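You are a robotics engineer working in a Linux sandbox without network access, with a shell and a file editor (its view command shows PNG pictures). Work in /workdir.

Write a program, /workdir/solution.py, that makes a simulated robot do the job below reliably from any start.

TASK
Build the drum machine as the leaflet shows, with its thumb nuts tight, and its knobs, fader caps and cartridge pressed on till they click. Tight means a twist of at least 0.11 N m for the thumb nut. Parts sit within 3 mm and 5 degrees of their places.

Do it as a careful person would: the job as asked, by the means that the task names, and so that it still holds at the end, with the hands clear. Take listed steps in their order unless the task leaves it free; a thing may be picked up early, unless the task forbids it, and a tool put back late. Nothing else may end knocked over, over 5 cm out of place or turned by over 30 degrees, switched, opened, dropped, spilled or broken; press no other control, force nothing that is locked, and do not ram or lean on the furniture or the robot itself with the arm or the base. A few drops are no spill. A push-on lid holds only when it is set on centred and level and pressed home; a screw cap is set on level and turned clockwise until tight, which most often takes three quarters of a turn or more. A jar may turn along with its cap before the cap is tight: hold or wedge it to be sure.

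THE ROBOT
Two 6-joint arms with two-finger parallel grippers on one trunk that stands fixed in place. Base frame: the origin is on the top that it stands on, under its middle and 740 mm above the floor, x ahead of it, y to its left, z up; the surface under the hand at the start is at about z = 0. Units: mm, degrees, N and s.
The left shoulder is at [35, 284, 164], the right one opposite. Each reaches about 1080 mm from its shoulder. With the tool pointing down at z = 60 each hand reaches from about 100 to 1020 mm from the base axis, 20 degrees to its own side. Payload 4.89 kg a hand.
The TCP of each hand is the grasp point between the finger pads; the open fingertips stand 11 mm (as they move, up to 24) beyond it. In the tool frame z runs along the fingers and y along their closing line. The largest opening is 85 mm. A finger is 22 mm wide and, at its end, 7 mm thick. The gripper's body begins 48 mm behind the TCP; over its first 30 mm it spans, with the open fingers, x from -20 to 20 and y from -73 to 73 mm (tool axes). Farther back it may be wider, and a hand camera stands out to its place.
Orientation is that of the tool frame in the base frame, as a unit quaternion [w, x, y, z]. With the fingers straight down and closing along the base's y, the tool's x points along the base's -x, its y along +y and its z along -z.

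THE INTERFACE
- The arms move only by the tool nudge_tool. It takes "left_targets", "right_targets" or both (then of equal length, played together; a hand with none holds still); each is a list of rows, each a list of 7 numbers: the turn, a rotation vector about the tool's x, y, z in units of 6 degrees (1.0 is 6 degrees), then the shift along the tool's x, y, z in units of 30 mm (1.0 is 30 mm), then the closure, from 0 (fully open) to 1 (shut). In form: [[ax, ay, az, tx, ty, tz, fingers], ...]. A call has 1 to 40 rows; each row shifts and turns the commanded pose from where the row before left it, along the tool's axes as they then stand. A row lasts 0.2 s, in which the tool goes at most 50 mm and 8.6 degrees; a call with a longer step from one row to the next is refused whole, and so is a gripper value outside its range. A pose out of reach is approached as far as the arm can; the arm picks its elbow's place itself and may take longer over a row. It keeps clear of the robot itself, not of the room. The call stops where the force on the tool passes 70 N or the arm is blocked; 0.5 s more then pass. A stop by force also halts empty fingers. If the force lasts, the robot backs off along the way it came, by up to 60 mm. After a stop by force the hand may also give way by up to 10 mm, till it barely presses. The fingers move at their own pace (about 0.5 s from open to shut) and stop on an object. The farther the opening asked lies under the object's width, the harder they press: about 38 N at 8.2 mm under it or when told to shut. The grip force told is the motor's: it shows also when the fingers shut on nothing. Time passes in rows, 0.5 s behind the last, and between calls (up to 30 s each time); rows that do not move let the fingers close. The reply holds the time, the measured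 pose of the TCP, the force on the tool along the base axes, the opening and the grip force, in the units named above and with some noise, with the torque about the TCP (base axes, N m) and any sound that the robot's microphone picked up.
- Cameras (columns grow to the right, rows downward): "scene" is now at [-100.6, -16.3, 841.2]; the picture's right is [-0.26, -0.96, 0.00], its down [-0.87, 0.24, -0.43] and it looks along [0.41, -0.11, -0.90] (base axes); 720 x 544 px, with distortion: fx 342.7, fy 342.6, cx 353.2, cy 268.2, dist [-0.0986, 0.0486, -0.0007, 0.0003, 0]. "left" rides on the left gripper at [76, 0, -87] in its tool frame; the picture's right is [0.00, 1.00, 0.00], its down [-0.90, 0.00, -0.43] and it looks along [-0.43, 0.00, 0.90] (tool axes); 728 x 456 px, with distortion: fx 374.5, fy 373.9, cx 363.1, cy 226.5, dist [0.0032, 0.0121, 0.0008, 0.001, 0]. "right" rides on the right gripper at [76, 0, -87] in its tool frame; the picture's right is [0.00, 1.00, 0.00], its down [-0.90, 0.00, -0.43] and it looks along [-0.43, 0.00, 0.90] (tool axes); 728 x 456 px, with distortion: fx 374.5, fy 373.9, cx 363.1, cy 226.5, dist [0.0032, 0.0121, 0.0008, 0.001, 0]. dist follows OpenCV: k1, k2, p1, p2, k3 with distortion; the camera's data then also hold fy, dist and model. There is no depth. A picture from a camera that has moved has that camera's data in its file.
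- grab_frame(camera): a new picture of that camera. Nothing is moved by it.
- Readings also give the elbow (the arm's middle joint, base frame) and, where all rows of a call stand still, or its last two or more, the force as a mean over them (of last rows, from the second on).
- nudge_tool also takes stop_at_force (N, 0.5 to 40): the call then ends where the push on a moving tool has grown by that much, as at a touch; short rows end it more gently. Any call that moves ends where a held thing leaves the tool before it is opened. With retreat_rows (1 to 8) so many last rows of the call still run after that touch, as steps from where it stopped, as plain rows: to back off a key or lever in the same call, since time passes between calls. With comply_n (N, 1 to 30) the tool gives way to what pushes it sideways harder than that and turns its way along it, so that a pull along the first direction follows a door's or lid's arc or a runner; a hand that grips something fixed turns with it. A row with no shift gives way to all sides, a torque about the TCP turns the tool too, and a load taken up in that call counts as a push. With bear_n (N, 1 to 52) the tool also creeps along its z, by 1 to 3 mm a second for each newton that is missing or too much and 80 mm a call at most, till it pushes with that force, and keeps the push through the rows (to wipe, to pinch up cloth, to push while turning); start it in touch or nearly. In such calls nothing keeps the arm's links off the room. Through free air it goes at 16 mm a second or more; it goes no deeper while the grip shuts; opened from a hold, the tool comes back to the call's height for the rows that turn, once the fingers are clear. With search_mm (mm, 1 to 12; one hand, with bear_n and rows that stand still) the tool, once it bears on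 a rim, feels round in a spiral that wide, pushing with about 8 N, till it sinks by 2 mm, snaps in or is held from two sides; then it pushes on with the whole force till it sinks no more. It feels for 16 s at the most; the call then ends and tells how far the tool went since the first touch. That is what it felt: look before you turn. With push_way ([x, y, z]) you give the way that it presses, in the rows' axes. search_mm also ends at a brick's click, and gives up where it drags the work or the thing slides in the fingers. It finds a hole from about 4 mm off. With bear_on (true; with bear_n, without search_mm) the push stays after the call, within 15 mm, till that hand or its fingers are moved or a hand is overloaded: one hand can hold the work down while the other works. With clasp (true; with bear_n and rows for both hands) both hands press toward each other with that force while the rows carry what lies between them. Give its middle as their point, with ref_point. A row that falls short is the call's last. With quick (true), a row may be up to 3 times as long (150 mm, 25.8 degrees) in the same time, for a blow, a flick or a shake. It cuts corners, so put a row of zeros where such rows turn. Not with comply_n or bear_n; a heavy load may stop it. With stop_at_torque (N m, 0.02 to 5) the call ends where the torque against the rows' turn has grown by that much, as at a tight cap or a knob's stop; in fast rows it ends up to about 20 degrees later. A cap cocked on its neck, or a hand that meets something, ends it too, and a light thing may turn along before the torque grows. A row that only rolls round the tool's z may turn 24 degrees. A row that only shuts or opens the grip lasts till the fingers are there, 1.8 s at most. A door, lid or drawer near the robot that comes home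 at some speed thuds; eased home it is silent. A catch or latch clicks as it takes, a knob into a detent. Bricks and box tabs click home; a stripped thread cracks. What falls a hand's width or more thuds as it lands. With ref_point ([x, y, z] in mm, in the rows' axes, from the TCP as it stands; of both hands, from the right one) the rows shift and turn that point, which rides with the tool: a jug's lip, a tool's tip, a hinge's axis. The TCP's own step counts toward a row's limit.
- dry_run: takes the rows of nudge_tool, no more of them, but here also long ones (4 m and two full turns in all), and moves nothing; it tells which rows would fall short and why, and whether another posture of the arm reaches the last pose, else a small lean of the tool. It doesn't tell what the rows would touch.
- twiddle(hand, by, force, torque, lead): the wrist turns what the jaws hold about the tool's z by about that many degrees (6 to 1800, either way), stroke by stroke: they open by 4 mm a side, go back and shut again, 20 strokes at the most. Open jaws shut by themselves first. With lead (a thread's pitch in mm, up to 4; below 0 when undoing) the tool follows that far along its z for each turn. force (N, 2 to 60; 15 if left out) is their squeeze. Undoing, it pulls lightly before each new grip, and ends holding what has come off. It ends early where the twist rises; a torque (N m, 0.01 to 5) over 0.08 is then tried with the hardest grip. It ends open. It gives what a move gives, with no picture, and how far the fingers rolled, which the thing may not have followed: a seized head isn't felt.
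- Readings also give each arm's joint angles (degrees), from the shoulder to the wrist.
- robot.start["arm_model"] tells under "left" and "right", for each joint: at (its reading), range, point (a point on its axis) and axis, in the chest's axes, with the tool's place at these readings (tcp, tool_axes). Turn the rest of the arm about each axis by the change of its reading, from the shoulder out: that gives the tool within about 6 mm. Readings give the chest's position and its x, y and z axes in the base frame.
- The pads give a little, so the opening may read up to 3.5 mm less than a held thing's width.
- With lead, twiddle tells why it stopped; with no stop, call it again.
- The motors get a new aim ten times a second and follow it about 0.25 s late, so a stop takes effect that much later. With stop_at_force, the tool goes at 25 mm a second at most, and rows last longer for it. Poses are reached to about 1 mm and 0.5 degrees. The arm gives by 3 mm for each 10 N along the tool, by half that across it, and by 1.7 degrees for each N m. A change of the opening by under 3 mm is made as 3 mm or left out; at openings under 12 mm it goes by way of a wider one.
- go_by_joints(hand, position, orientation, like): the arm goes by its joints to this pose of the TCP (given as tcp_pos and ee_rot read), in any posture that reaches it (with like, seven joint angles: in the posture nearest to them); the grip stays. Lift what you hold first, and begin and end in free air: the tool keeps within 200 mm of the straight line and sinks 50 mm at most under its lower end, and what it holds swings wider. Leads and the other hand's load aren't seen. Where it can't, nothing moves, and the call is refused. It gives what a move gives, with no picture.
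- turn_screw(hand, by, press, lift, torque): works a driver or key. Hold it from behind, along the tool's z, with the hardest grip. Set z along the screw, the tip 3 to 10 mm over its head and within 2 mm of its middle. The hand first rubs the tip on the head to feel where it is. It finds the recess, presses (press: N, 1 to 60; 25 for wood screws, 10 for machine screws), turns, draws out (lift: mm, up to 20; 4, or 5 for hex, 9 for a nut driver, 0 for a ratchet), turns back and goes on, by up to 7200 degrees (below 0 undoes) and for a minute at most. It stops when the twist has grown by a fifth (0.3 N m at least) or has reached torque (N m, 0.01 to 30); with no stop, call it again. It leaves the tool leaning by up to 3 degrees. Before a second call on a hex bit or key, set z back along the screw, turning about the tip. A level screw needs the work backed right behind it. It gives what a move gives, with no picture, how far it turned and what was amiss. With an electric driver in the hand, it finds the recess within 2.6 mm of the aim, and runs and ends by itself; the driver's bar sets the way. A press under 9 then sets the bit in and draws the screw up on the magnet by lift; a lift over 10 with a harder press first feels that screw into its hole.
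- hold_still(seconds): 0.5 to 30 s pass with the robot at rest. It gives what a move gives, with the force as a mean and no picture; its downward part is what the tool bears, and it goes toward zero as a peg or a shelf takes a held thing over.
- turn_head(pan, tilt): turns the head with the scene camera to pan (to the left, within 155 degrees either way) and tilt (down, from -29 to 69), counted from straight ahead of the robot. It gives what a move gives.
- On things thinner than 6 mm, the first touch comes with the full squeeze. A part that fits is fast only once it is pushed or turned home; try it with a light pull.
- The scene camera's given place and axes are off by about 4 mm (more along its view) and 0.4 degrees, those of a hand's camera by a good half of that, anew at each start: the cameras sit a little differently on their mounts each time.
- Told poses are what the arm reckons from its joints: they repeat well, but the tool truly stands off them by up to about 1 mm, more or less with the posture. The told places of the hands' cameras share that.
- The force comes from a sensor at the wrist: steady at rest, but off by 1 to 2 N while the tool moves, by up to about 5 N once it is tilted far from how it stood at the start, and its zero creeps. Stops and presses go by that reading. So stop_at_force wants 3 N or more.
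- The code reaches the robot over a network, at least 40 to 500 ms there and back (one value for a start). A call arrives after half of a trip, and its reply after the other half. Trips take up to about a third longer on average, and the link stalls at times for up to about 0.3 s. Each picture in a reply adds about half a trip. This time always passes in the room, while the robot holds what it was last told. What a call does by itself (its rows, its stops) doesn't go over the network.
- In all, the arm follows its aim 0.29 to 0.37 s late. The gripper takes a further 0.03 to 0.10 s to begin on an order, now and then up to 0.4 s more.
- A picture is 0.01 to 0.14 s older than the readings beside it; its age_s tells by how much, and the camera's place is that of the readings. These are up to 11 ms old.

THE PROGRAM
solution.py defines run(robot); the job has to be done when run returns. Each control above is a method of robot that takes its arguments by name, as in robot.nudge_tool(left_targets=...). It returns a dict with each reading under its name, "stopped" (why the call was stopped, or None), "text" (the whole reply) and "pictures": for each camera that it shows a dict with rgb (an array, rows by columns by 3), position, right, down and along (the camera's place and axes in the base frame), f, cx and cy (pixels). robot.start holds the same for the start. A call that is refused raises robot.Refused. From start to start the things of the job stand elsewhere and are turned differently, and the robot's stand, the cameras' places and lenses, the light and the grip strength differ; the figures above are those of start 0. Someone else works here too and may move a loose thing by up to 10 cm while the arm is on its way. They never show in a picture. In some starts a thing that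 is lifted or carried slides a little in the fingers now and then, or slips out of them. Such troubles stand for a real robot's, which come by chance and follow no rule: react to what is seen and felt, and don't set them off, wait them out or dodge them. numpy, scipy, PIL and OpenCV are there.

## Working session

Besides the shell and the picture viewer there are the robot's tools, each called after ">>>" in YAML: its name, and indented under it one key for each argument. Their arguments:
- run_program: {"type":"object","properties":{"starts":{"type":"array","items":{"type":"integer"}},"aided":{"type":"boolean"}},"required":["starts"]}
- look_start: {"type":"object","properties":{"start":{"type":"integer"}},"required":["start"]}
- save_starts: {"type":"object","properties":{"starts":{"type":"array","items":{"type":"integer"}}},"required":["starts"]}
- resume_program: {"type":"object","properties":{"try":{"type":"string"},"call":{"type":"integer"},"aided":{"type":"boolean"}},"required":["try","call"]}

Start 0 reads:
clock: 0.0
left_tcp_pos: [524.9, 197.9, 250.0]
left_ee_rot: [0.0, 0.0, 1.0, -0.001]
left_wrist_force: [0.0, 0.0, 0.0]
left_moment: [0.0, 0.0, 0.0]
left_width: 85.1
left_gripper_force: 0.0
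left_joint angles: [10.4, 2.4, 0.0, 101.9, 104.2, 89.9, 10.4]
left_elbow: [76.1, 409.9, 588.8]
right_tcp_pos: [627.7, -237.3, 274.0]
right_ee_rot: [0.0, 0.001, 1.0, 0.0]
right_wrist_force: [0.0, 0.0, 0.0]
right_moment: [0.0, 0.0, 0.0]
right_width: 85.1
right_gripper_force: 0.3
right_joint angles: [4.8, 12.8, 0.0, 86.4, 99.1, 90.0, 5.0]
right_elbow: [153.1, -405.1, 578.0]
chest position: [-0.0, -0.0, 164.0]
chest axes: [[1.0, 0.0, 0.0], [0.0, 1.0, 0.0], [0.0, 0.0, 1.0]]
head pan, tilt: [-15.3, 64.7]
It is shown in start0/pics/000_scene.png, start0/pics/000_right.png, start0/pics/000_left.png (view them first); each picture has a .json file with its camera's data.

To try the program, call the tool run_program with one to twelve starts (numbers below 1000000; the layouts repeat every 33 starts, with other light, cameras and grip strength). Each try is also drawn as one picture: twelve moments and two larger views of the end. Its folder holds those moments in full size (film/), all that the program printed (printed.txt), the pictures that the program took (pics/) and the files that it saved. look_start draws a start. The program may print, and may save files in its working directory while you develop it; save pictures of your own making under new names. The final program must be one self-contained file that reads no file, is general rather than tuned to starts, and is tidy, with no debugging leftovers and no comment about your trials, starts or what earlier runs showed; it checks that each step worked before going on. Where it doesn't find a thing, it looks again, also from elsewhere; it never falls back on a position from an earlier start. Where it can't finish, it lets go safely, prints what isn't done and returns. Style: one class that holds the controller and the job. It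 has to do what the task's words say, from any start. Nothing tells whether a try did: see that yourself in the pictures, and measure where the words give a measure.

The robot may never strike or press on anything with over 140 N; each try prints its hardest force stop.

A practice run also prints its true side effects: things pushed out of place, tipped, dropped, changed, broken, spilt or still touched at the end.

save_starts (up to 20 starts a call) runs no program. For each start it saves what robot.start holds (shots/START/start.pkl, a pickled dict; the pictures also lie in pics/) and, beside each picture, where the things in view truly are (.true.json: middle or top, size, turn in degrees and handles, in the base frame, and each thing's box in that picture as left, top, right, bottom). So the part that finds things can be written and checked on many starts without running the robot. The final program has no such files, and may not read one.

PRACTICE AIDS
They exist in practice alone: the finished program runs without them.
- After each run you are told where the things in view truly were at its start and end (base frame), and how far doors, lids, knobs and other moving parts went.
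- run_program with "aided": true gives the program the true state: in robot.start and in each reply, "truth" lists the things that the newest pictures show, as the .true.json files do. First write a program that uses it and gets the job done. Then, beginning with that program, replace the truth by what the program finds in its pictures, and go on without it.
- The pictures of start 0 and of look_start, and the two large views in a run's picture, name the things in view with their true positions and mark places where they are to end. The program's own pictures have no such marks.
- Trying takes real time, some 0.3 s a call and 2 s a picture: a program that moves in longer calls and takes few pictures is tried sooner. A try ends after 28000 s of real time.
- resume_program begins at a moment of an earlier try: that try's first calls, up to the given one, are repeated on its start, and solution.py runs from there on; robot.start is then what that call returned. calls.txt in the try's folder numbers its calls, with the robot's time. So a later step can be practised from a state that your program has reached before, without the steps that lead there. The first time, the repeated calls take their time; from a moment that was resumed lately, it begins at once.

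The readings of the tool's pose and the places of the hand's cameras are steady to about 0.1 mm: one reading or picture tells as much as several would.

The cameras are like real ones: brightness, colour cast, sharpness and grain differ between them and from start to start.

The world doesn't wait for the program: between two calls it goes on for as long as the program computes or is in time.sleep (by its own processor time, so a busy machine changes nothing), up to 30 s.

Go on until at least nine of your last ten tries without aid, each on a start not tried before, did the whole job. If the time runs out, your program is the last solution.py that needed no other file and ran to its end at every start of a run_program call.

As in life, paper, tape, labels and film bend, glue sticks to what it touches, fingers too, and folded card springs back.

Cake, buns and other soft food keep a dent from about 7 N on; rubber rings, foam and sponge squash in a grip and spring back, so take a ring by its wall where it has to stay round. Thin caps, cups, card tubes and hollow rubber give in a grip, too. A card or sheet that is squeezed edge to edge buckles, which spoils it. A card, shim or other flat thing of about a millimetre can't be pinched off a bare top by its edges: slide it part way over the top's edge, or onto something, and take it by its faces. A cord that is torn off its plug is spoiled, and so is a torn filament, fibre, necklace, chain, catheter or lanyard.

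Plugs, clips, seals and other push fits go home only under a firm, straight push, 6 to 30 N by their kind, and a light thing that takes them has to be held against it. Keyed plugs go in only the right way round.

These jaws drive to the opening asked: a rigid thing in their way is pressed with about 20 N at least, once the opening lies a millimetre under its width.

```bash
cd /workdir; ls -laR . | head -50; cat start0/pics/*.json; nproc; free -g; python3 -V; pip list 2>/dev/null
```

```text
.:
total 16
drwxr-xr-x  4 agent agent 4096 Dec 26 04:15 .
drwxr-xr-x 22 root  root  4096 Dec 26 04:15 ..
drwxr-xr-x  2 agent agent 4096 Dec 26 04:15 pics
drwxr-xr-x  3 agent agent 4096 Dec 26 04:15 start0

./pics:
total 8
drwxr-xr-x 2 agent agent 4096 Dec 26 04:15 .
drwxr-xr-x 4 agent agent 4096 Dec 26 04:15 ..

./start0:
total 12
drwxr-xr-x 3 agent agent 4096 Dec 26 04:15 .
drwxr-xr-x 4 agent agent 4096 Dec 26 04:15 ..
drwxr-xr-x 2 agent agent 4096 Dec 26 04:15 pics

./start0/pics:
total 1372
drwxr-xr-x 2 agent agent   4096 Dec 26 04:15 .
drwxr-xr-x 3 agent agent   4096 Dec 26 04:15 ..
-rw-r--r-- 1 agent agent    268 Jan  1  1970 000_left.json
-rw-r--r-- 1 agent agent 396174 Jan  1  1970 000_left.png
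-rw-r--r-- 1 agent agent    267 Jan  1  1970 000_right.json
-rw-r--r-- 1 agent agent 406047 Jan  1  1970 000_right.png
-rw-r--r-- 1 agent agent    276 Jan  1  1970 000_scene.json
-rw-r--r-- 1 agent agent 575303 Jan  1  1970 000_scene.png
{"position": [449.7, 197.3, 338.0], "right": [-0.0002, 1.0, 0.0009], "down": [0.9024, -0.0003, 0.4308], "along": [0.4308, 0.001, -0.9024], "f": 374.5, "cx": 363.1, "cy": 226.5, "fy": 373.9, "dist": [0.0032, 0.0121, 0.0008, 0.001, 0], "model": "radial", "age_s": 0.032}{"position": [551.2, -237.5, 361.9], "right": [0.0028, 1.0, 0.0023], "down": [0.9024, -0.0035, 0.431], "along": [0.431, 0.0009, -0.9024], "f": 374.5, "cx": 363.1, "cy": 226.5, "fy": 373.9, "dist": [0.0032, 0.0121, 0.0008, 0.001, 0], "model": "radial", "age_s": 0.021}{"position": [-100.6, -16.3, 841.2], "right": [-0.2637, -0.9646, 0.0], "down": [-0.8719, 0.2383, -0.4278], "along": [0.4127, -0.1128, -0.9039], "f": 342.7, "cx": 353.2, "cy": 268.2, "fy": 342.6, "dist": [-0.0986, 0.0486, -0.0007, 0.0003, 0], "model": "radial", "age_s": 0.023}2
               total        used        free      shared  buff/cache   available
Mem:               3           0           3           0           0           3
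Swap:              0           0           0
Python 3.13.15
```

View /workdir/start0/pics/000_scene.png

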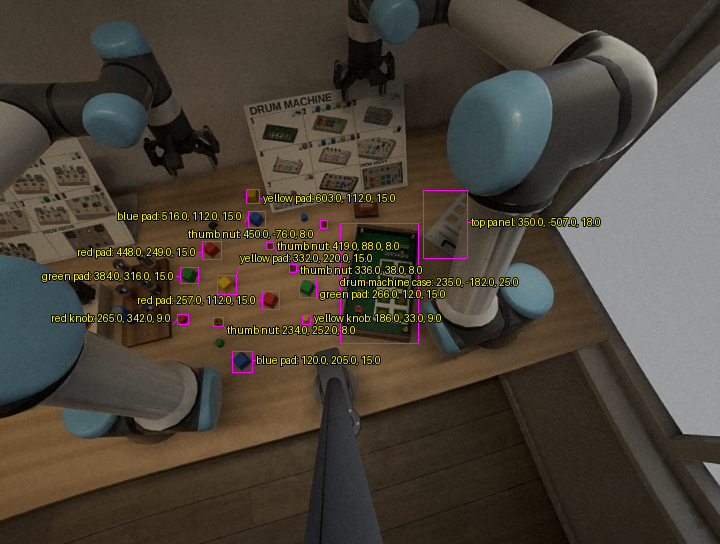

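View /workdir/start0/pics/000_right.png

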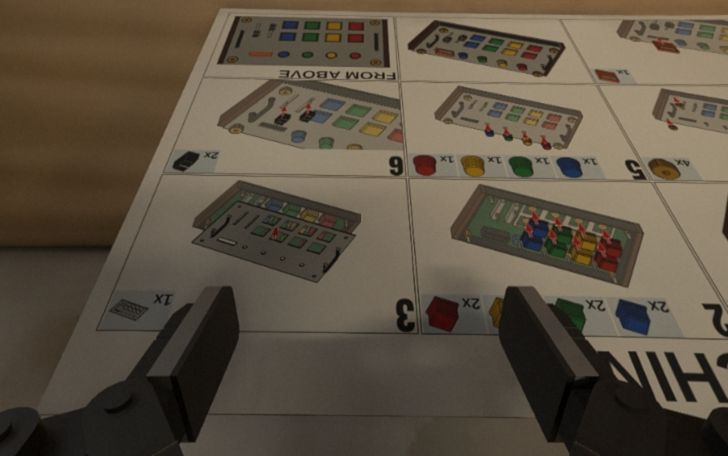

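View /workdir/start0/pics/000_left.png

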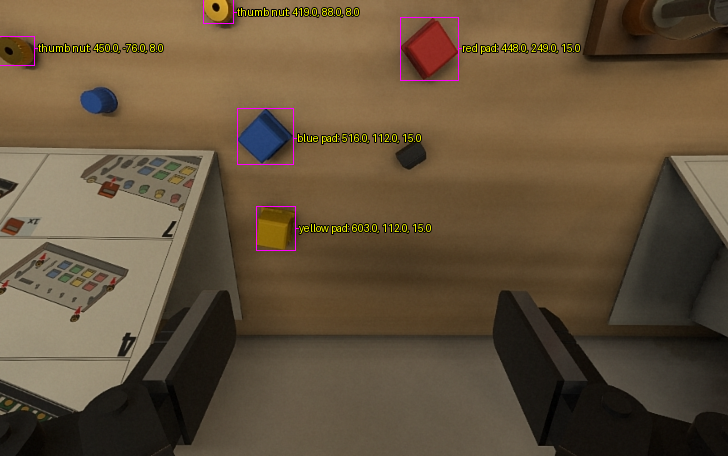

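>>> save_starts:
  starts: [0,1,2,3,4,5,6,7,8,9,10,11,12,13,14,15,16,17,18,19]

```text
shots/0: start.pkl, pics/000_scene.true.json, pics/000_right.true.json, pics/000_left.true.json
shots/1: start.pkl, pics/000_scene.true.json, pics/000_right.true.json, pics/000_left.true.json
shots/2: start.pkl, pics/000_scene.true.json, pics/000_right.true.json, pics/000_left.true.json
shots/3: start.pkl, pics/000_scene.true.json, pics/000_right.true.json, pics/000_left.true.json
shots/4: start.pkl, pics/000_scene.true.json, pics/000_right.true.json, pics/000_left.true.json
shots/5: start.pkl, pics/000_scene.true.json, pics/000_right.true.json, pics/000_left.true.json
shots/6: start.pkl, pics/000_scene.true.json, pics/000_right.true.json, pics/000_left.true.json
shots/7: start.pkl, pics/000_scene.true.json, pics/000_right.true.json, pics/000_left.true.json
shots/8: start.pkl, pics/000_scene.true.json, pics/000_right.true.json, pics/000_left.true.json
shots/9: start.pkl, pics/000_scene.true.json, pics/000_right.true.json, pics/000_left.true.json
shots/10: start.pkl, pics/000_scene.true.json, pics/000_right.true.json, pics/000_left.true.json
shots/11: start.pkl, pics/000_scene.true.json, pics/000_right.true.json, pics/000_left.true.json
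shots/12: start.pkl, pics/000_scene.true.json, pics/000_right.true.json, pics/000_left.true.json
shots/13: start.pkl, pics/000_scene.true.json, pics/000_right.true.json, pics/000_left.true.json
shots/14: start.pkl, pics/000_scene.true.json, pics/000_right.true.json, pics/000_left.true.json
shots/15: start.pkl, pics/000_scene.true.json, pics/000_right.true.json, pics/000_left.true.json
shots/16: start.pkl, pics/000_scene.true.json, pics/000_right.true.json, pics/000_left.true.json
shots/17: start.pkl, pics/000_scene.true.json, pics/000_right.true.json, pics/000_left.true.json
shots/18: start.pkl, pics/000_scene.true.json, pics/000_right.true.json, pics/000_left.true.json
shots/19: start.pkl, pics/000_scene.true.json, pics/000_right.true.json, pics/000_left.true.json
```

>>> look_start:
  start: 1

```text
clock: 0.0
left_tcp_pos: [547.4, 123.2, 311.7]
left_ee_rot: [0.0, 0.0, 1.0, 0.0]
left_wrist_force: [0.0, 0.0, 0.0]
left_moment: [0.0, 0.0, 0.0]
left_width: 85.3
left_gripper_force: 0.1
left_joint angles: [17.8, 8.6, 0.0, 85.8, 94.5, 90.0, 17.8]
left_elbow: [118.8, 394.1, 584.1]
right_tcp_pos: [613.7, -409.3, 292.7]
right_ee_rot: [0.0, -0.001, 1.0, 0.0]
right_wrist_force: [0.0, 0.0, 0.0]
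right_moment: [0.0, 0.0, 0.0]
right_width: 85.3
right_gripper_force: 0.1
right_joint angles: [-12.9, 6.6, 0.0, 90.9, 97.5, 90.0, -13.0]
right_elbow: [108.8, -424.0, 586.2]
chest position: [0.0, 0.2, 164.1]
chest axes: [[1.0, 0.0, 0.0], [0.0, 1.0, 0.0], [0.0, 0.0, 1.0]]
head pan, tilt: [-23.7, 64.2]
pictures: runs/002_start1/pics/000_scene.png, runs/002_start1/pics/000_right.png, runs/002_start1/pics/000_left.png
```

>>> save_starts:
  starts: [20,21,22,23,24,25,26,27,28,29,30,31,32]

```text
shots/20: start.pkl, pics/000_scene.true.json, pics/000_right.true.json, pics/000_left.true.json
shots/21: start.pkl, pics/000_scene.true.json, pics/000_right.true.json, pics/000_left.true.json
shots/22: start.pkl, pics/000_scene.true.json, pics/000_right.true.json, pics/000_left.true.json
shots/23: start.pkl, pics/000_scene.true.json, pics/000_right.true.json, pics/000_left.true.json
shots/24: start.pkl, pics/000_scene.true.json, pics/000_right.true.json, pics/000_left.true.json
shots/25: start.pkl, pics/000_scene.true.json, pics/000_right.true.json, pics/000_left.true.json
shots/26: start.pkl, pics/000_scene.true.json, pics/000_right.true.json, pics/000_left.true.json
shots/27: start.pkl, pics/000_scene.true.json, pics/000_right.true.json, pics/000_left.true.json
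shots/28: start.pkl, pics/000_scene.true.json, pics/000_right.true.json, pics/000_left.true.json
shots/29: start.pkl, pics/000_scene.true.json, pics/000_right.true.json, pics/000_left.true.json
shots/30: start.pkl, pics/000_scene.true.json, pics/000_right.true.json, pics/000_left.true.json
shots/31: start.pkl, pics/000_scene.true.json, pics/000_right.true.json, pics/000_left.true.json
shots/32: start.pkl, pics/000_scene.true.json, pics/000_right.true.json, pics/000_left.true.json
```

```bash
cd /workdir; cat shots/0/pics/000_scene.true.json; echo; cat shots/0/pics/000_right.true.json; echo; cat shots/0/pics/000_left.true.json; python3 -c "
import pickle
s=pickle.load(open('shots/0/start.pkl','rb'))
for k,v in s.items():
    if k=='pictures':
        for c,p in v.items(): print(c,{a:(b if a!='rgb' else b.shape) for a,b in p.items()})
    else: print(k,repr(v))
import numpy,scipy,cv2,PIL
print(numpy.__version__,scipy.__version__,cv2.__version__,PIL.__version__)
"
```

```text
{"time_s": 0.0, "things": [{"name": "drum machine case", "centre": [235.0, -182.0, 25.0], "size": [310.0, 170.0, 50.0], "yaw": -23.0, "tilt": 0, "foot_top_z": [0.0, 50.0], "box": [340, 223, 418, 343]}, {"name": "red pad", "centre": [448.0, 249.0, 15.0], "size": [32.0, 32.0, 30.0], "yaw": -50.0, "tilt": 0, "foot_top_z": [0.0, 30.0], "box": [202, 241, 221, 259]}, {"name": "red pad", "centre": [257.0, 112.0, 15.0], "size": [32.0, 32.0, 30.0], "yaw": 143.0, "tilt": 0, "foot_top_z": [0.0, 30.0], "box": [262, 291, 279, 309]}, {"name": "yellow pad", "centre": [603.0, 112.0, 15.0], "size": [32.0, 32.0, 30.0], "yaw": 78.0, "tilt": 0, "foot_top_z": [0.0, 30.0], "box": [246, 189, 259, 203]}, {"name": "yellow pad", "centre": [332.0, 220.0, 15.0], "size": [32.0, 32.0, 30.0], "yaw": -60.0, "tilt": 0, "foot_top_z":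 [0.0, 30.0], "box": [217, 275, 236, 294]}, {"name": "green pad", "centre": [384.0, 316.0, 15.0], "size": [32.0, 32.0, 30.0], "yaw": -118.0, "tilt": 0, "foot_top_z": [0.0, 30.0], "box": [180, 267, 198, 283]}, {"name": "green pad", "centre": [266.0, 12.0, 15.0], "size": [32.0, 32.0, 30.0], "yaw": -131.0, "tilt": 0, "foot_top_z": [0.0, 30.0], "box": [299, 279, 316, 297]}, {"name": "blue pad", "centre": [120.0, 205.0, 15.0], "size": [32.0, 32.0, 30.0], "yaw": -60.0, "tilt": 0, "foot_top_z": [0.0, 30.0], "box": [232, 351, 252, 372]}, {"name": "blue pad", "centre": [516.0, 112.0, 15.0], "size": [32.0, 32.0, 30.0], "yaw": -138.0, "tilt": 0, "foot_top_z": [0.0, 30.0], "box": [248, 211, 265, 227]}, {"name": "top panel", "centre": [350.0, -507.0, 18.0], "size": [290.0, 170.0, 35.0], "yaw": 125.0, "tilt": 0, "foot_top_z": [0.0, 36.0], "box": [423, 190, 467, 258]}, {"name": "thumb nut", "centre": [450.0, -76.0, 8.0], "size": [20.0, 20.0, 15.0], "yaw": 92.0, "tilt": 0, "foot_top_z": [0.0, 15.0], "box": [320, 220, 327, 228]}, {"name": "thumb nut", "centre": [419.0, 88.0, 8.0], "size": [20.0, 20.0, 15.0], "yaw": -136.0, "tilt": 0, "foot_top_z": [0.0, 15.0], "box": [266, 242, 273, 249]}, {"name": "thumb nut", "centre": [336.0, 38.0, 8.0], "size": [20.0, 20.0, 15.0], "yaw": 161.0, "tilt": 0, "foot_top_z": [0.0, 15.0], "box": [289, 264, 296, 272]}, {"name": "thumb nut", "centre": [234.0, 252.0, 8.0], "size": [20.0, 20.0, 15.0], "yaw": -85.0, "tilt": 0, "foot_top_z": [0.0, 15.0], "box": [213, 317, 223, 326]}, {"name": "red knob", "centre": [265.0, 342.0, 9.0], "size": [20.0, 20.0, 18.0], "yaw": -50.0, "tilt": 0, "foot_top_z": [0.0, 18.0], "box": [177, 314, 188, 324]}, {"name": "yellow knob", "centre": [186.0, 33.0, 9.0], "size": [20.0, 20.0, 18.0], "yaw": -9.0, "tilt": 0, "foot_top_z": [0.0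, 18.0], "box": [302, 315, 310, 324]}]}
{"time_s": 0.0, "things": [{"name": "drum machine case", "centre": [235.0, -182.0, 25.0], "size": [310.0, 170.0, 50.0], "yaw": -23.0, "tilt": 0, "foot_top_z": [0.0, 50.0]}, {"name": "red pad", "centre": [448.0, 249.0, 15.0], "size": [32.0, 32.0, 30.0], "yaw": -50.0, "tilt": 0, "foot_top_z": [0.0, 30.0]}, {"name": "red pad", "centre": [257.0, 112.0, 15.0], "size": [32.0, 32.0, 30.0], "yaw": 143.0, "tilt": 0, "foot_top_z": [0.0, 30.0]}, {"name": "yellow pad", "centre": [603.0, 112.0, 15.0], "size": [32.0, 32.0, 30.0], "yaw": 78.0, "tilt": 0, "foot_top_z": [0.0, 30.0]}, {"name": "yellow pad", "centre": [332.0, 220.0, 15.0], "size": [32.0, 32.0, 30.0], "yaw": -60.0, "tilt": 0, "foot_top_z": [0.0, 30.0]}, {"name": "green pad", "centre": [384.0, 316.0, 15.0], "size": [32.0, 32.0, 30.0], "yaw": -118.0, "tilt": 0, "foot_top_z": [0.0, 30.0]}, {"name": "green pad", "centre": [266.0, 12.0, 15.0], "size": [32.0, 32.0, 30.0], "yaw": -131.0, "tilt": 0, "foot_top_z": [0.0, 30.0]}, {"name": "blue pad", "centre": [120.0, 205.0, 15.0], "size": [32.0, 32.0, 30.0], "yaw": -60.0, "tilt": 0, "foot_top_z": [0.0, 30.0]}, {"name": "blue pad", "centre": [516.0, 112.0, 15.0], "size": [32.0, 32.0, 30.0], "yaw": -138.0, "tilt": 0, "foot_top_z": [0.0, 30.0]}, {"name": "top panel", "centre": [350.0, -507.0, 18.0], "size": [290.0, 170.0, 35.0], "yaw": 125.0, "tilt": 0, "foot_top_z": [0.0, 36.0]}, {"name": "thumb nut", "centre": [450.0, -76.0, 8.0], "size": [20.0, 20.0, 15.0], "yaw": 92.0, "tilt": 0, "foot_top_z": [0.0, 15.0]}, {"name": "thumb nut", "centre": [419.0, 88.0, 8.0], "size": [20.0, 20.0, 15.0], "yaw": -136.0, "tilt": 0, "foot_top_z": [0.0, 15.0]}, {"name": "thumb nut", "centre": [336.0, 38.0, 8.0], "size": [20.0, 20.0, 15.0], "yaw": 161.0, "tilt": 0, "foot_top_z":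 [0.0, 15.0]}, {"name": "thumb nut", "centre": [234.0, 252.0, 8.0], "size": [20.0, 20.0, 15.0], "yaw": -85.0, "tilt": 0, "foot_top_z": [0.0, 15.0]}, {"name": "red knob", "centre": [265.0, 342.0, 9.0], "size": [20.0, 20.0, 18.0], "yaw": -50.0, "tilt": 0, "foot_top_z": [0.0, 18.0]}, {"name": "yellow knob", "centre": [186.0, 33.0, 9.0], "size": [20.0, 20.0, 18.0], "yaw": -9.0, "tilt": 0, "foot_top_z": [0.0, 18.0]}]}
{"time_s": 0.0, "things": [{"name": "drum machine case", "centre": [235.0, -182.0, 25.0], "size": [310.0, 170.0, 50.0], "yaw": -23.0, "tilt": 0, "foot_top_z": [0.0, 50.0]}, {"name": "red pad", "centre": [448.0, 249.0, 15.0], "size": [32.0, 32.0, 30.0], "yaw": -50.0, "tilt": 0, "foot_top_z": [0.0, 30.0], "box": [400, 17, 458, 80]}, {"name": "red pad", "centre": [257.0, 112.0, 15.0], "size": [32.0, 32.0, 30.0], "yaw": 143.0, "tilt": 0, "foot_top_z": [0.0, 30.0]}, {"name": "yellow pad", "centre": [603.0, 112.0, 15.0], "size": [32.0, 32.0, 30.0], "yaw": 78.0, "tilt": 0, "foot_top_z": [0.0, 30.0], "box": [256, 206, 295, 250]}, {"name": "yellow pad", "centre": [332.0, 220.0, 15.0], "size": [32.0, 32.0, 30.0], "yaw": -60.0, "tilt": 0, "foot_top_z": [0.0, 30.0]}, {"name": "green pad", "centre": [384.0, 316.0, 15.0], "size": [32.0, 32.0, 30.0], "yaw": -118.0, "tilt": 0, "foot_top_z": [0.0, 30.0]}, {"name": "green pad", "centre": [266.0, 12.0, 15.0], "size": [32.0, 32.0, 30.0], "yaw": -131.0, "tilt": 0, "foot_top_z": [0.0, 30.0]}, {"name": "blue pad", "centre": [120.0, 205.0, 15.0], "size": [32.0, 32.0, 30.0], "yaw": -60.0, "tilt": 0, "foot_top_z": [0.0, 30.0]}, {"name": "blue pad", "centre": [516.0, 112.0, 15.0], "size": [32.0, 32.0, 30.0], "yaw": -138.0, "tilt": 0, "foot_top_z": [0.0, 30.0], "box": [237, 108, 293, 164]}, {"name": "top panel", "centre": [350.0, -507.0, 18.0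], "size": [290.0, 170.0, 35.0], "yaw": 125.0, "tilt": 0, "foot_top_z": [0.0, 36.0]}, {"name": "thumb nut", "centre": [450.0, -76.0, 8.0], "size": [20.0, 20.0, 15.0], "yaw": 92.0, "tilt": 0, "foot_top_z": [0.0, 15.0], "box": [-5, 36, 34, 65]}, {"name": "thumb nut", "centre": [419.0, 88.0, 8.0], "size": [20.0, 20.0, 15.0], "yaw": -136.0, "tilt": 0, "foot_top_z": [0.0, 15.0], "box": [203, -3, 233, 23]}, {"name": "thumb nut", "centre": [336.0, 38.0, 8.0], "size": [20.0, 20.0, 15.0], "yaw": 161.0, "tilt": 0, "foot_top_z": [0.0, 15.0]}, {"name": "thumb nut", "centre": [234.0, 252.0, 8.0], "size": [20.0, 20.0, 15.0], "yaw": -85.0, "tilt": 0, "foot_top_z": [0.0, 15.0]}, {"name": "red knob", "centre": [265.0, 342.0, 9.0], "size": [20.0, 20.0, 18.0], "yaw": -50.0, "tilt": 0, "foot_top_z": [0.0, 18.0]}, {"name": "yellow knob", "centre": [186.0, 33.0, 9.0], "size": [20.0, 20.0, 18.0], "yaw": -9.0, "tilt": 0, "foot_top_z": [0.0, 18.0]}]}stopped None
text 'clock: 0.0\nleft_tcp_pos: [524.9, 197.9, 250.0]\nleft_ee_rot: [0.0, 0.0, 1.0, -0.001]\nleft_wrist_force: [0.0, 0.0, 0.0]\nleft_moment: [0.0, 0.0, 0.0]\nleft_width: 85.1\nleft_gripper_force: 0.0\nleft_joint angles: [10.4, 2.4, 0.0, 101.9, 104.2, 89.9, 10.4]\nleft_elbow: [76.1, 409.9, 588.8]\nright_tcp_pos: [627.7, -237.3, 274.0]\nright_ee_rot: [0.0, 0.001, 1.0, 0.0]\nright_wrist_force: [0.0, 0.0, 0.0]\nright_moment: [0.0, 0.0, 0.0]\nright_width: 85.1\nright_gripper_force: 0.3\nright_joint angles: [4.8, 12.8, 0.0, 86.4, 99.1, 90.0, 5.0]\nright_elbow: [153.1, -405.1, 578.0]\nchest position: [-0.0, -0.0, 164.0]\nchest axes: [[1.0, 0.0, 0.0], [0.0, 1.0, 0.0], [0.0, 0.0, 1.0]]\nhead pan, tilt: [-15.3, 64.7]'
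clock 0.0
left_tcp_pos [524.9, 197.9, 250.0]
left_ee_rot [0.0, 0.0, 1.0, -0.001]
left_wrist_force [0.0, 0.0, 0.0]
left_moment [0.0, 0.0, 0.0]
left_width 85.1
left_gripper_force 0.0
left_joint angles [10.4, 2.4, 0.0, 101.9, 104.2, 89.9, 10.4]
left_elbow [76.1, 409.9, 588.8]
right_tcp_pos [627.7, -237.3, 274.0]
right_ee_rot [0.0, 0.001, 1.0, 0.0]
right_wrist_force [0.0, 0.0, 0.0]
right_moment [0.0, 0.0, 0.0]
right_width 85.1
right_gripper_force 0.3
right_joint angles [4.8, 12.8, 0.0, 86.4, 99.1, 90.0, 5.0]
right_elbow [153.1, -405.1, 578.0]
chest position [-0.0, -0.0, 164.0]
chest axes [[1.0, 0.0, 0.0], [0.0, 1.0, 0.0], [0.0, 0.0, 1.0]]
head pan, tilt [-15.3, 64.7]
scene {'position': array([-100.6,  -16.3,  841.2]), 'right': array([-0.2637, -0.9646,  0.    ]), 'down': array([-0.8719,  0.2383, -0.4278]), 'along': array([ 0.4127, -0.1128, -0.9039]), 'f': 342.7, 'cx': 353.2, 'cy': 268.2, 'fy': 342.6, 'dist': array([-0.0986,  0.0486, -0.0007,  0.0003,  0.    ]), 'model': 'radial', 'age_s': 0.023, 'rgb': (544, 720, 3)}
right {'position': array([ 551.2, -237.5,  361.9]), 'right': array([0.0028, 1.    , 0.0023]), 'down': array([ 0.9024, -0.0035,  0.431 ]), 'along': array([ 4.310e-01,  9.000e-04, -9.024e-01]), 'f': 374.5, 'cx': 363.1, 'cy': 226.5, 'fy': 373.9, 'dist': array([0.0032, 0.0121, 0.0008, 0.001 , 0.    ]), 'model': 'radial', 'age_s': 0.021, 'rgb': (456, 728, 3)}
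left {'position': array([449.7, 197.3, 338. ]), 'right': array([-2.e-04,  1.e+00,  9.e-04]), 'down': array([ 9.024e-01, -3.000e-04,  4.308e-01]), 'along': array([ 0.4308,  0.001 , -0.9024]), 'f': 374.5, 'cx': 363.1, 'cy': 226.5, 'fy': 373.9, 'dist': array([0.0032, 0.0121, 0.0008, 0.001 , 0.    ]), 'model': 'radial', 'age_s': 0.032, 'rgb': (456, 728, 3)}
arm_model {'left': {'at': [10.41, 2.35, 0.0, 101.91, 104.24, 89.92, 10.42], 'range': [[-170.0, 170.0], [-95.0, 112.0], [0.0, 0.0], [2.0, 164.0], [-66.0, 273.0], [-170.0, 170.0], [-175.0, 175.0]], 'point': [[60.0, 420.0, 0.0], [35.1, 284.3, 0.0], [35.1, 284.3, 0.0], [75.9, 410.0, 424.7], [449.6, 341.3, 328.1], [426.6, 216.4, 328.1], [524.9, 198.2, 228.1]], 'axis': [[0.0, 0.0, -1.0], [0.1807, 0.9835, 0.0], [0.0, 0.0, 0.0], [0.1807, 0.9835, 0.0], [-0.1807, -0.9835, 0.0], [0.9835, -0.1807, -0.0003], [0.0005, 0.0013, 1.0]], 'slides': [False, False, False, False, False, False, False], 'tcp': [524.8, 198.0, 86.1], 'tool_axes': [[-1.0, -0.0002, 0.0005], [-0.0002, 1.0, -0.0013], [-0.0005, -0.0013, -1.0]]}, 'right': {'at': [4.84, 12.8, 0.0, 86.35, 99.13, 89.99, 4.99], 'range': [[-170.0, 170.0], [-95.0, 112.0], [0.0, 0.0], [2.0, 164.0], [-66.0, 273.0], [-170.0, 170.0], [-175.0, 175.0]], 'point': [[60.0, -420.0, 0.0], [48.4, -282.5, 0.0], [48.4, -282.5, 0.0], [153.2, -405.1, 414.5], [538.9, -372.4, 352.1], [528.1, -245.9, 352.1], [627.7, -237.4, 252.1]], 'axis': [[0.0, 0.0, 1.0], [-0.0843, 0.9964, 0.0], [0.0, 0.0, 0.0], [-0.0843, 0.9964, 0.0], [0.0843, -0.9964, 0.0], [-0.9964, -0.0843, 0.0004], [-0.0004, 0.0002, -1.0]], 'slides': [False, False, False, False, False, False, False], 'tcp': [627.7, -237.4, 110.0], 'tool_axes': [[-1.0, 0.0026, 0.0004], [0.0026, 1.0, 0.0002], [-0.0004, 0.0002, -1.0]]}}
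2.3.5 1.16.1 4.12.0 12.3.0
```

View /workdir/runs/002_start1/pics/000_scene.png

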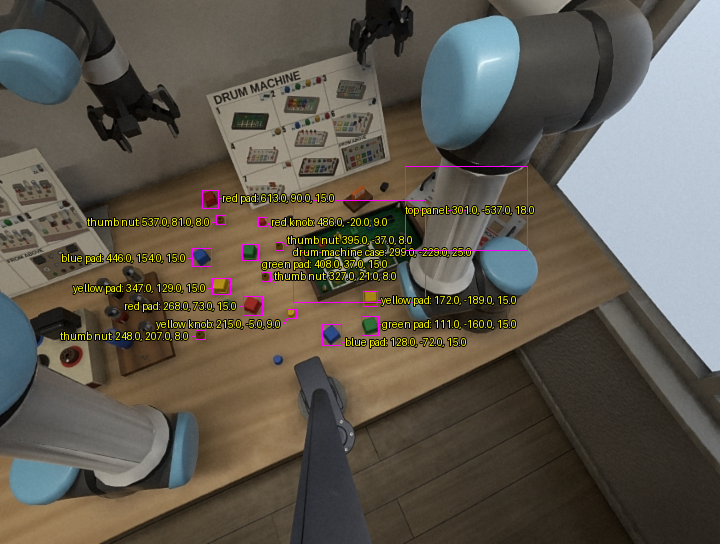

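```bash
cd /workdir; ls shots/0/pics; python3 -c "
import json,pickle
for s in range(33):
    t=json.load(open(f'shots/{s}/pics/000_scene.true.json'))['things']
    st=pickle.load(open(f'shots/{s}/start.pkl','rb'))
    print(s,len(t),st['left_tcp_pos'],st['right_tcp_pos'],st['head pan, tilt'], st['chest position'], st['pictures']['scene']['position'],st['pictures']['left']['f'])
    for x in t:
        if x['name'] in('drum machine case','top panel'): print('    ',x['name'],x['centre'],x['size'],x['yaw'],x['foot_top_z'])
    print('    ',sorted(set(x['name'] for x in t)))
"
```

```text
000_left.json
000_left.png
000_left.true.json
000_right.json
000_right.png
000_right.true.json
000_scene.json
000_scene.png
000_scene.true.json
0 16 [524.9, 197.9, 250.0] [627.7, -237.3, 274.0] [-15.3, 64.7] [-0.0, -0.0, 164.0] [-100.6  -16.3  841.2] 374.5
     drum machine case [235.0, -182.0, 25.0] [310.0, 170.0, 50.0] -23.0 [0.0, 50.0]
     top panel [350.0, -507.0, 18.0] [290.0, 170.0, 35.0] 125.0 [0.0, 36.0]
     ['blue pad', 'drum machine case', 'green pad', 'red knob', 'red pad', 'thumb nut', 'top panel', 'yellow knob', 'yellow pad']
1 16 [547.4, 123.2, 311.7] [613.7, -409.3, 292.7] [-23.7, 64.2] [0.0, 0.2, 164.1] [-103.   -25.   841.8] 374.5
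     drum machine case [299.0, -229.0, 25.0] [310.0, 170.0, 50.0] -91.0 [0.0, 50.0]
     top panel [301.0, -537.0, 18.0] [290.0, 170.0, 35.0] 24.0 [0.0, 36.0]
     ['blue pad', 'drum machine case', 'green pad', 'red knob', 'red pad', 'thumb nut', 'top panel', 'yellow knob', 'yellow pad']
2 16 [617.4, 248.3, 317.7] [608.2, -285.1, 326.3] [-28.4, 68.7] [0.1, -0.0, 164.1] [-110.3  -26.8  837.1] 374.5
     drum machine case [324.0, -157.0, 25.0] [310.0, 170.0, 50.0] -89.0 [0.0, 50.0]
     top panel [315.0, -534.0, 18.0] [290.0, 170.0, 35.0] -41.0 [0.0, 36.0]
     ['blue pad', 'drum machine case', 'green pad', 'red knob', 'red pad', 'thumb nut', 'top panel', 'yellow knob', 'yellow pad']
3 16 [614.9, 333.8, 262.6] [525.1, -197.1, 348.9] [-14.2, 66.3] [0.0, -0.0, 164.1] [-102.2  -14.7  839.5] 374.5
     drum machine case [313.0, -100.0, 25.0] [310.0, 170.0, 50.0] -90.0 [0.0, 50.0]
     top panel [267.0, -469.0, 18.0] [290.0, 170.0, 35.0] -105.0 [0.0, 36.0]
     ['blue pad', 'drum machine case', 'green pad', 'red knob', 'red pad', 'thumb nut', 'top panel', 'yellow knob', 'yellow pad']
4 16 [474.6, 3.8, 289.8] [603.4, -466.0, 249.1] [-26.3, 66.2] [-0.0, -0.0, 163.9] [-106.5  -26.5  839.6] 374.5
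     drum machine case [313.0, -250.0, 25.0] [310.0, 170.0, 50.0] -90.0 [0.0, 50.0]
     top panel [297.0, -555.0, 18.0] [290.0, 170.0, 35.0] 164.0 [0.0, 36.0]
     ['blue pad', 'drum machine case', 'green pad', 'red knob', 'red pad', 'thumb nut', 'top panel', 'yellow knob', 'yellow pad']
5 16 [640.5, 95.0, 244.8] [586.9, -486.0, 265.3] [-28.2, 62.1] [0.0, -0.1, 164.0] [-102.8  -30.6  844.1] 374.5
     drum machine case [321.0, -299.0, 25.0] [310.0, 170.0, 50.0] -91.0 [0.0, 50.0]
     top panel [318.0, -654.0, 18.0] [290.0, 170.0, 35.0] -7.0 [0.0, 36.0]
     ['blue pad', 'drum machine case', 'green pad', 'red knob', 'red pad', 'thumb nut', 'top panel', 'yellow knob', 'yellow pad']
6 16 [571.5, 536.6, 288.8] [597.5, -66.6, 260.5] [-15.3, 66.6] [0.0, 0.0, 164.0] [-102.9  -15.7  839.2] 374.5
     drum machine case [315.0, -116.0, 25.0] [310.0, 170.0, 50.0] -88.0 [0.0, 50.0]
     top panel [270.0, -494.0, 18.0] [290.0, 170.0, 35.0] -117.0 [0.0, 36.0]
     ['blue pad', 'drum machine case', 'green pad', 'red knob', 'red pad', 'thumb nut', 'top panel', 'yellow knob', 'yellow pad']
7 16 [552.5, 94.9, 253.5] [583.0, -460.1, 268.9] [-24.6, 61.4] [-0.0, 0.1, 164.2] [-100.3  -27.4  844.8] 374.5
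     drum machine case [325.0, -243.0, 25.0] [310.0, 170.0, 50.0] -93.0 [0.0, 50.0]
     top panel [421.0, -595.0, 18.0] [290.0, 170.0, 35.0] -68.0 [0.0, 36.0]
     ['blue pad', 'drum machine case', 'green pad', 'red knob', 'red pad', 'thumb nut', 'top panel', 'yellow knob', 'yellow pad']
8 16 [544.8, 133.0, 323.1] [612.8, -355.6, 242.8] [-33.1, 58.1] [0.0, -0.0, 163.8] [-101.8  -37.9  848.7] 374.5
     drum machine case [313.0, -200.0, 25.0] [310.0, 170.0, 50.0] -90.0 [0.0, 50.0]
     top panel [300.0, -553.0, 18.0] [290.0, 170.0, 35.0] 155.0 [0.0, 36.0]
     ['blue pad', 'drum machine case', 'green pad', 'red knob', 'red pad', 'thumb nut', 'top panel', 'yellow knob', 'yellow pad']
9 16 [543.6, 139.6, 346.6] [568.1, -400.9, 307.3] [-23.4, 64.7] [0.1, -0.2, 163.9] [-103.5  -24.5  841.2] 374.5
     drum machine case [324.0, -215.0, 25.0] [310.0, 170.0, 50.0] -91.0 [0.0, 50.0]
     top panel [302.0, -562.0, 18.0] [290.0, 170.0, 35.0] -150.0 [0.0, 36.0]
     ['blue pad', 'drum machine case', 'green pad', 'red knob', 'red pad', 'thumb nut', 'top panel', 'yellow knob', 'yellow pad']
10 16 [546.3, 128.3, 282.4] [548.6, -245.1, 242.2] [-13.1, 68.8] [-0.1, 0.0, 164.1] [-105.2  -12.8  837. ] 374.5
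     drum machine case [263.0, -150.0, 25.0] [310.0, 170.0, 50.0] -90.0 [0.0, 50.0]
     top panel [277.0, -515.0, 18.0] [290.0, 170.0, 35.0] 77.0 [0.0, 36.0]
     ['blue pad', 'drum machine case', 'green pad', 'red knob', 'red pad', 'thumb nut', 'top panel', 'yellow knob', 'yellow pad']
11 16 [474.3, -8.5, 298.2] [447.2, -399.4, 295.9] [-34.5, 64.9] [-0.0, -0.2, 164.0] [-109.4  -34.8  841. ] 374.5
     drum machine case [313.0, -300.0, 25.0] [310.0, 170.0, 50.0] -90.0 [0.0, 50.0]
     ['blue knob', 'blue pad', 'drum machine case', 'green knob', 'green pad', 'red knob', 'red pad', 'thumb nut', 'yellow knob', 'yellow pad']
12 16 [561.4, -5.6, 326.0] [413.7, -467.2, 293.4] [-39.7, 60.7] [-0.0, -0.1, 164.0] [-108.9  -42.5  845.7] 374.5
     drum machine case [313.0, -421.0, 25.0] [310.0, 170.0, 50.0] -93.0 [0.0, 50.0]
     top panel [189.0, -784.0, 18.0] [290.0, 170.0, 35.0] -155.0 [0.0, 36.0]
     ['blue pad', 'drum machine case', 'green pad', 'red knob', 'red pad', 'thumb nut', 'top panel', 'yellow knob', 'yellow pad']
13 16 [559.4, 38.2, 260.7] [511.3, -468.7, 291.4] [-42.5, 63.7] [-0.0, 0.0, 164.0] [-113.7  -42.5  842.3] 374.5
     drum machine case [306.0, -269.0, 25.0] [310.0, 170.0, 50.0] -92.0 [0.0, 50.0]
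     top panel [110.0, -708.0, 18.0] [290.0, 170.0, 35.0] -90.0 [0.0, 36.0]
     ['blue pad', 'drum machine case', 'green pad', 'red knob', 'red pad', 'thumb nut', 'top panel', 'yellow knob', 'yellow pad']
14 16 [605.2, 164.5, 264.9] [597.5, -356.3, 248.7] [-27.8, 60.7] [-0.2, -0.0, 163.9] [-101.1  -31.   845.7] 374.5
     drum machine case [305.0, -236.0, 25.0] [310.0, 170.0, 50.0] -99.0 [0.0, 50.0]
     top panel [377.0, -619.0, 18.0] [290.0, 170.0, 35.0] 162.0 [0.0, 36.0]
     ['blue pad', 'drum machine case', 'green pad', 'red knob', 'red pad', 'thumb nut', 'top panel', 'yellow knob', 'yellow pad']
15 16 [640.3, 95.3, 278.5] [501.9, -375.7, 277.5] [-43.5, 68.0] [-0.1, 0.0, 163.9] [-118.3  -39.5  837.8] 374.5
     drum machine case [319.0, -270.0, 25.0] [310.0, 170.0, 50.0] -92.0 [0.0, 50.0]
     top panel [208.0, -643.0, 18.0] [290.0, 170.0, 35.0] -143.0 [0.0, 36.0]
     ['blue pad', 'drum machine case', 'green pad', 'red knob', 'red pad', 'thumb nut', 'top panel', 'yellow knob', 'yellow pad']
16 16 [552.3, 100.6, 298.3] [620.7, -429.6, 249.5] [-20.7, 64.6] [-0.0, -0.1, 164.2] [-102.3  -21.8  841.3] 374.5
     drum machine case [269.0, -122.0, 25.0] [310.0, 170.0, 50.0] -86.0 [0.0, 50.0]
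     top panel [301.0, -478.0, 18.0] [290.0, 170.0, 35.0] -100.0 [0.0, 36.0]
     ['blue pad', 'drum machine case', 'green pad', 'red knob', 'red pad', 'thumb nut', 'top panel', 'yellow knob', 'yellow pad']
17 16 [534.8, 279.6, 346.6] [536.7, -163.8, 314.2] [-10.8, 66.7] [-0.1, 0.0, 164.0] [-101.9  -11.1  839.1] 374.5
     drum machine case [313.0, -100.0, 25.0] [310.0, 170.0, 50.0] -90.0 [0.0, 50.0]
     top panel [352.0, -436.0, 18.0] [290.0, 170.0, 35.0] -15.0 [0.0, 36.0]
     ['blue pad', 'drum machine case', 'green knob', 'green pad', 'red knob', 'red pad', 'thumb nut', 'top panel', 'yellow knob', 'yellow pad']
18 16 [560.7, 9.5, 248.0] [404.6, -438.3, 269.3] [-31.9, 58.7] [-0.2, -0.1, 164.1] [-101.6  -36.4  848.1] 374.5
     drum machine case [333.0, -294.0, 25.0] [310.0, 170.0, 50.0] -90.0 [0.0, 50.0]
     top panel [261.0, -665.0, 18.0] [290.0, 170.0, 35.0] -166.0 [0.0, 36.0]
     ['blue pad', 'drum machine case', 'green knob', 'green pad', 'red knob', 'red pad', 'thumb nut', 'top panel', 'yellow knob', 'yellow pad']
19 16 [499.1, 255.6, 347.8] [546.4, -128.3, 325.0] [-15.4, 66.5] [0.2, 0.3, 164.0] [-102.9  -15.8  839.3] 374.5
     drum machine case [194.0, -162.0, 25.0] [310.0, 170.0, 50.0] 8.0 [0.0, 50.0]
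     top panel [322.0, -427.0, 18.0] [290.0, 170.0, 35.0] -12.0 [0.0, 36.0]
     ['blue pad', 'drum machine case', 'green knob', 'green pad', 'red knob', 'red pad', 'thumb nut', 'top panel', 'yellow knob', 'yellow pad']
20 16 [544.8, 134.9, 318.4] [555.2, -316.7, 316.3] [-21.8, 66.7] [0.1, 0.1, 164.0] [-105.2  -21.9  839.1] 374.5
     drum machine case [313.0, -200.0, 25.0] [310.0, 170.0, 50.0] -90.0 [0.0, 50.0]
     top panel [262.0, -564.0, 18.0] [290.0, 170.0, 35.0] 92.0 [0.0, 36.0]
     ['blue pad', 'drum machine case', 'green pad', 'red knob', 'red pad', 'thumb nut', 'top panel', 'yellow knob', 'yellow pad']
21 16 [528.5, 188.7, 336.2] [604.8, -296.6, 313.3] [-26.6, 68.8] [-0.2, 0.1, 164.0] [-109.6  -25.3  837.1] 374.5
     drum machine case [316.0, -173.0, 25.0] [310.0, 170.0, 50.0] -90.0 [0.0, 50.0]
     top panel [307.0, -515.0, 18.0] [290.0, 170.0, 35.0] 87.0 [0.0, 36.0]
     ['blue pad', 'drum machine case', 'green pad', 'red knob', 'red pad', 'thumb nut', 'top panel', 'yellow knob', 'yellow pad']
22 16 [551.6, 101.8, 314.9] [490.0, -272.4, 307.6] [-33.4, 60.3] [0.1, -0.2, 164.0] [-104.2  -36.8  846.1] 374.5
     drum machine case [318.0, -215.0, 25.0] [310.0, 170.0, 50.0] -90.0 [0.0, 50.0]
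     top panel [337.0, -585.0, 18.0] [290.0, 170.0, 35.0] -42.0 [0.0, 36.0]
     ['blue pad', 'drum machine case', 'green pad', 'red knob', 'red pad', 'thumb nut', 'top panel', 'yellow knob', 'yellow pad']
23 16 [561.0, 11.2, 315.7] [584.0, -532.8, 298.0] [-30.0, 59.4] [-0.1, 0.1, 164.0] [-101.1  -34.1  847.1] 374.5
     drum machine case [316.0, -265.0, 25.0] [310.0, 170.0, 50.0] -94.0 [0.0, 50.0]
     top panel [266.0, -690.0, 18.0] [290.0, 170.0, 35.0] -85.0 [0.0, 36.0]
     ['blue pad', 'drum machine case', 'green pad', 'red knob', 'red pad', 'thumb nut', 'top panel', 'yellow knob', 'yellow pad']
24 16 [511.6, 328.0, 318.3] [604.3, -194.7, 308.5] [-20.8, 65.2] [0.3, -0.1, 164.1] [-103.   -21.7  840.7] 374.5
     drum machine case [322.0, -125.0, 25.0] [310.0, 170.0, 50.0] -89.0 [0.0, 50.0]
     top panel [336.0, -491.0, 18.0] [290.0, 170.0, 35.0] -121.0 [0.0, 36.0]
     ['blue pad', 'drum machine case', 'green pad', 'red knob', 'red pad', 'thumb nut', 'top panel', 'yellow knob', 'yellow pad']
25 16 [626.1, 186.4, 291.6] [544.5, -325.0, 265.9] [-30.5, 60.4] [0.1, 0.0, 164.0] [-102.4  -33.9  846. ] 374.5
     drum machine case [307.0, -220.0, 25.0] [310.0, 170.0, 50.0] -85.0 [0.0, 50.0]
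     top panel [328.0, -622.0, 18.0] [290.0, 170.0, 35.0] 23.0 [0.0, 36.0]
     ['blue pad', 'drum machine case', 'green pad', 'red knob', 'red pad', 'thumb nut', 'top panel', 'yellow knob', 'yellow pad']
26 16 [558.9, 48.8, 276.9] [481.1, -395.0, 266.3] [-33.9, 65.0] [0.1, -0.0, 163.9] [-109.1  -34.2  840.9] 374.5
     drum machine case [322.0, -200.0, 25.0] [310.0, 170.0, 50.0] -91.0 [0.0, 50.0]
     top panel [290.0, -571.0, 18.0] [290.0, 170.0, 35.0] 24.0 [0.0, 36.0]
     ['blue pad', 'drum machine case', 'green pad', 'red knob', 'red pad', 'thumb nut', 'top panel', 'yellow knob', 'yellow pad']
27 16 [561.2, 297.7, 258.6] [552.5, -227.0, 247.8] [-11.3, 62.1] [-0.1, -0.1, 164.0] [-96.5 -12.6 844.1] 374.5
     drum machine case [313.0, -100.0, 25.0] [310.0, 170.0, 50.0] -90.0 [0.0, 50.0]
     top panel [304.0, -492.0, 18.0] [290.0, 170.0, 35.0] -21.0 [0.0, 36.0]
     ['blue pad', 'drum machine case', 'green knob', 'green pad', 'red knob', 'red pad', 'thumb nut', 'top panel', 'yellow knob', 'yellow pad']
28 16 [505.4, 243.2, 295.4] [525.6, -195.5, 343.3] [-17.8, 66.4] [-0.2, 0.1, 164.1] [-103.4  -18.3  839.4] 374.5
     drum machine case [316.0, -143.0, 25.0] [310.0, 170.0, 50.0] -87.0 [0.0, 50.0]
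     top panel [348.0, -454.0, 18.0] [290.0, 170.0, 35.0] 180.0 [0.0, 36.0]
     ['blue pad', 'drum machine case', 'green pad', 'red knob', 'red pad', 'thumb nut', 'top panel', 'yellow knob', 'yellow pad']
29 16 [549.5, 113.9, 341.0] [637.6, -419.5, 261.4] [-34.1, 61.3] [0.0, -0.1, 164.0] [-105.5  -36.8  845. ] 374.5
     drum machine case [323.0, -212.0, 25.0] [310.0, 170.0, 50.0] -94.0 [0.0, 50.0]
     top panel [399.0, -599.0, 18.0] [290.0, 170.0, 35.0] -9.0 [0.0, 36.0]
     ['blue pad', 'drum machine case', 'green pad', 'red knob', 'red pad', 'thumb nut', 'top panel', 'yellow knob', 'yellow pad']
30 16 [560.4, 24.9, 324.0] [463.9, -418.9, 293.1] [-33.7, 66.8] [-0.0, 0.2, 163.9] [-110.9  -32.8  839.1] 374.5
     drum machine case [313.0, -300.0, 25.0] [310.0, 170.0, 50.0] -90.0 [0.0, 50.0]
     top panel [378.0, -713.0, 18.0] [290.0, 170.0, 35.0] -35.0 [0.0, 36.0]
     ['blue pad', 'drum machine case', 'green knob', 'green pad', 'red knob', 'red pad', 'thumb nut', 'top panel', 'yellow knob', 'yellow pad']
31 16 [553.5, 90.2, 270.0] [644.7, -358.1, 323.4] [-24.0, 65.1] [-0.1, 0.0, 163.8] [-104.2  -24.8  840.7] 374.5
     drum machine case [328.0, -193.0, 25.0] [310.0, 170.0, 50.0] -92.0 [0.0, 50.0]
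     top panel [304.0, -574.0, 18.0] [290.0, 170.0, 35.0] 177.0 [0.0, 36.0]
     ['blue pad', 'drum machine case', 'green pad', 'red knob', 'red pad', 'thumb nut', 'top panel', 'yellow knob', 'yellow pad']
32 16 [559.1, 43.4, 348.9] [549.0, -553.0, 271.5] [-37.2, 59.8] [-0.2, -0.0, 164.1] [-106.2  -40.8  846.6] 374.5
     drum machine case [313.0, -250.0, 25.0] [310.0, 170.0, 50.0] -90.0 [0.0, 50.0]
     top panel [366.0, -631.0, 18.0] [290.0, 170.0, 35.0] -120.0 [0.0, 36.0]
     ['blue pad', 'drum machine case', 'green pad', 'red knob', 'red pad', 'thumb nut', 'top panel', 'yellow knob', 'yellow pad']
```

```bash
cd /workdir; mkdir -p view; python3 -c "
import pickle,numpy as np,cv2
from PIL import Image
for g in range(4):
    ims=[]
    for s in range(g*9,g*9+9):
        if s<33:
            im=pickle.load(open(f'shots/{s}/start.pkl','rb'))['pictures']['scene']['rgb'].copy()
            im=cv2.resize(im,(720,544))
            cv2.putText(im,str(s),(10,30),0,1,(255,255,0),2)
        else: im=np.zeros((544,720,3),np.uint8)
        ims.append(im[:440])
    Image.fromarray(np.vstack([np.hstack(ims[i*3:i*3+3]) for i in range(3)])).save(f'view/sc{g}.png')
"
```

```text
(no output)
```

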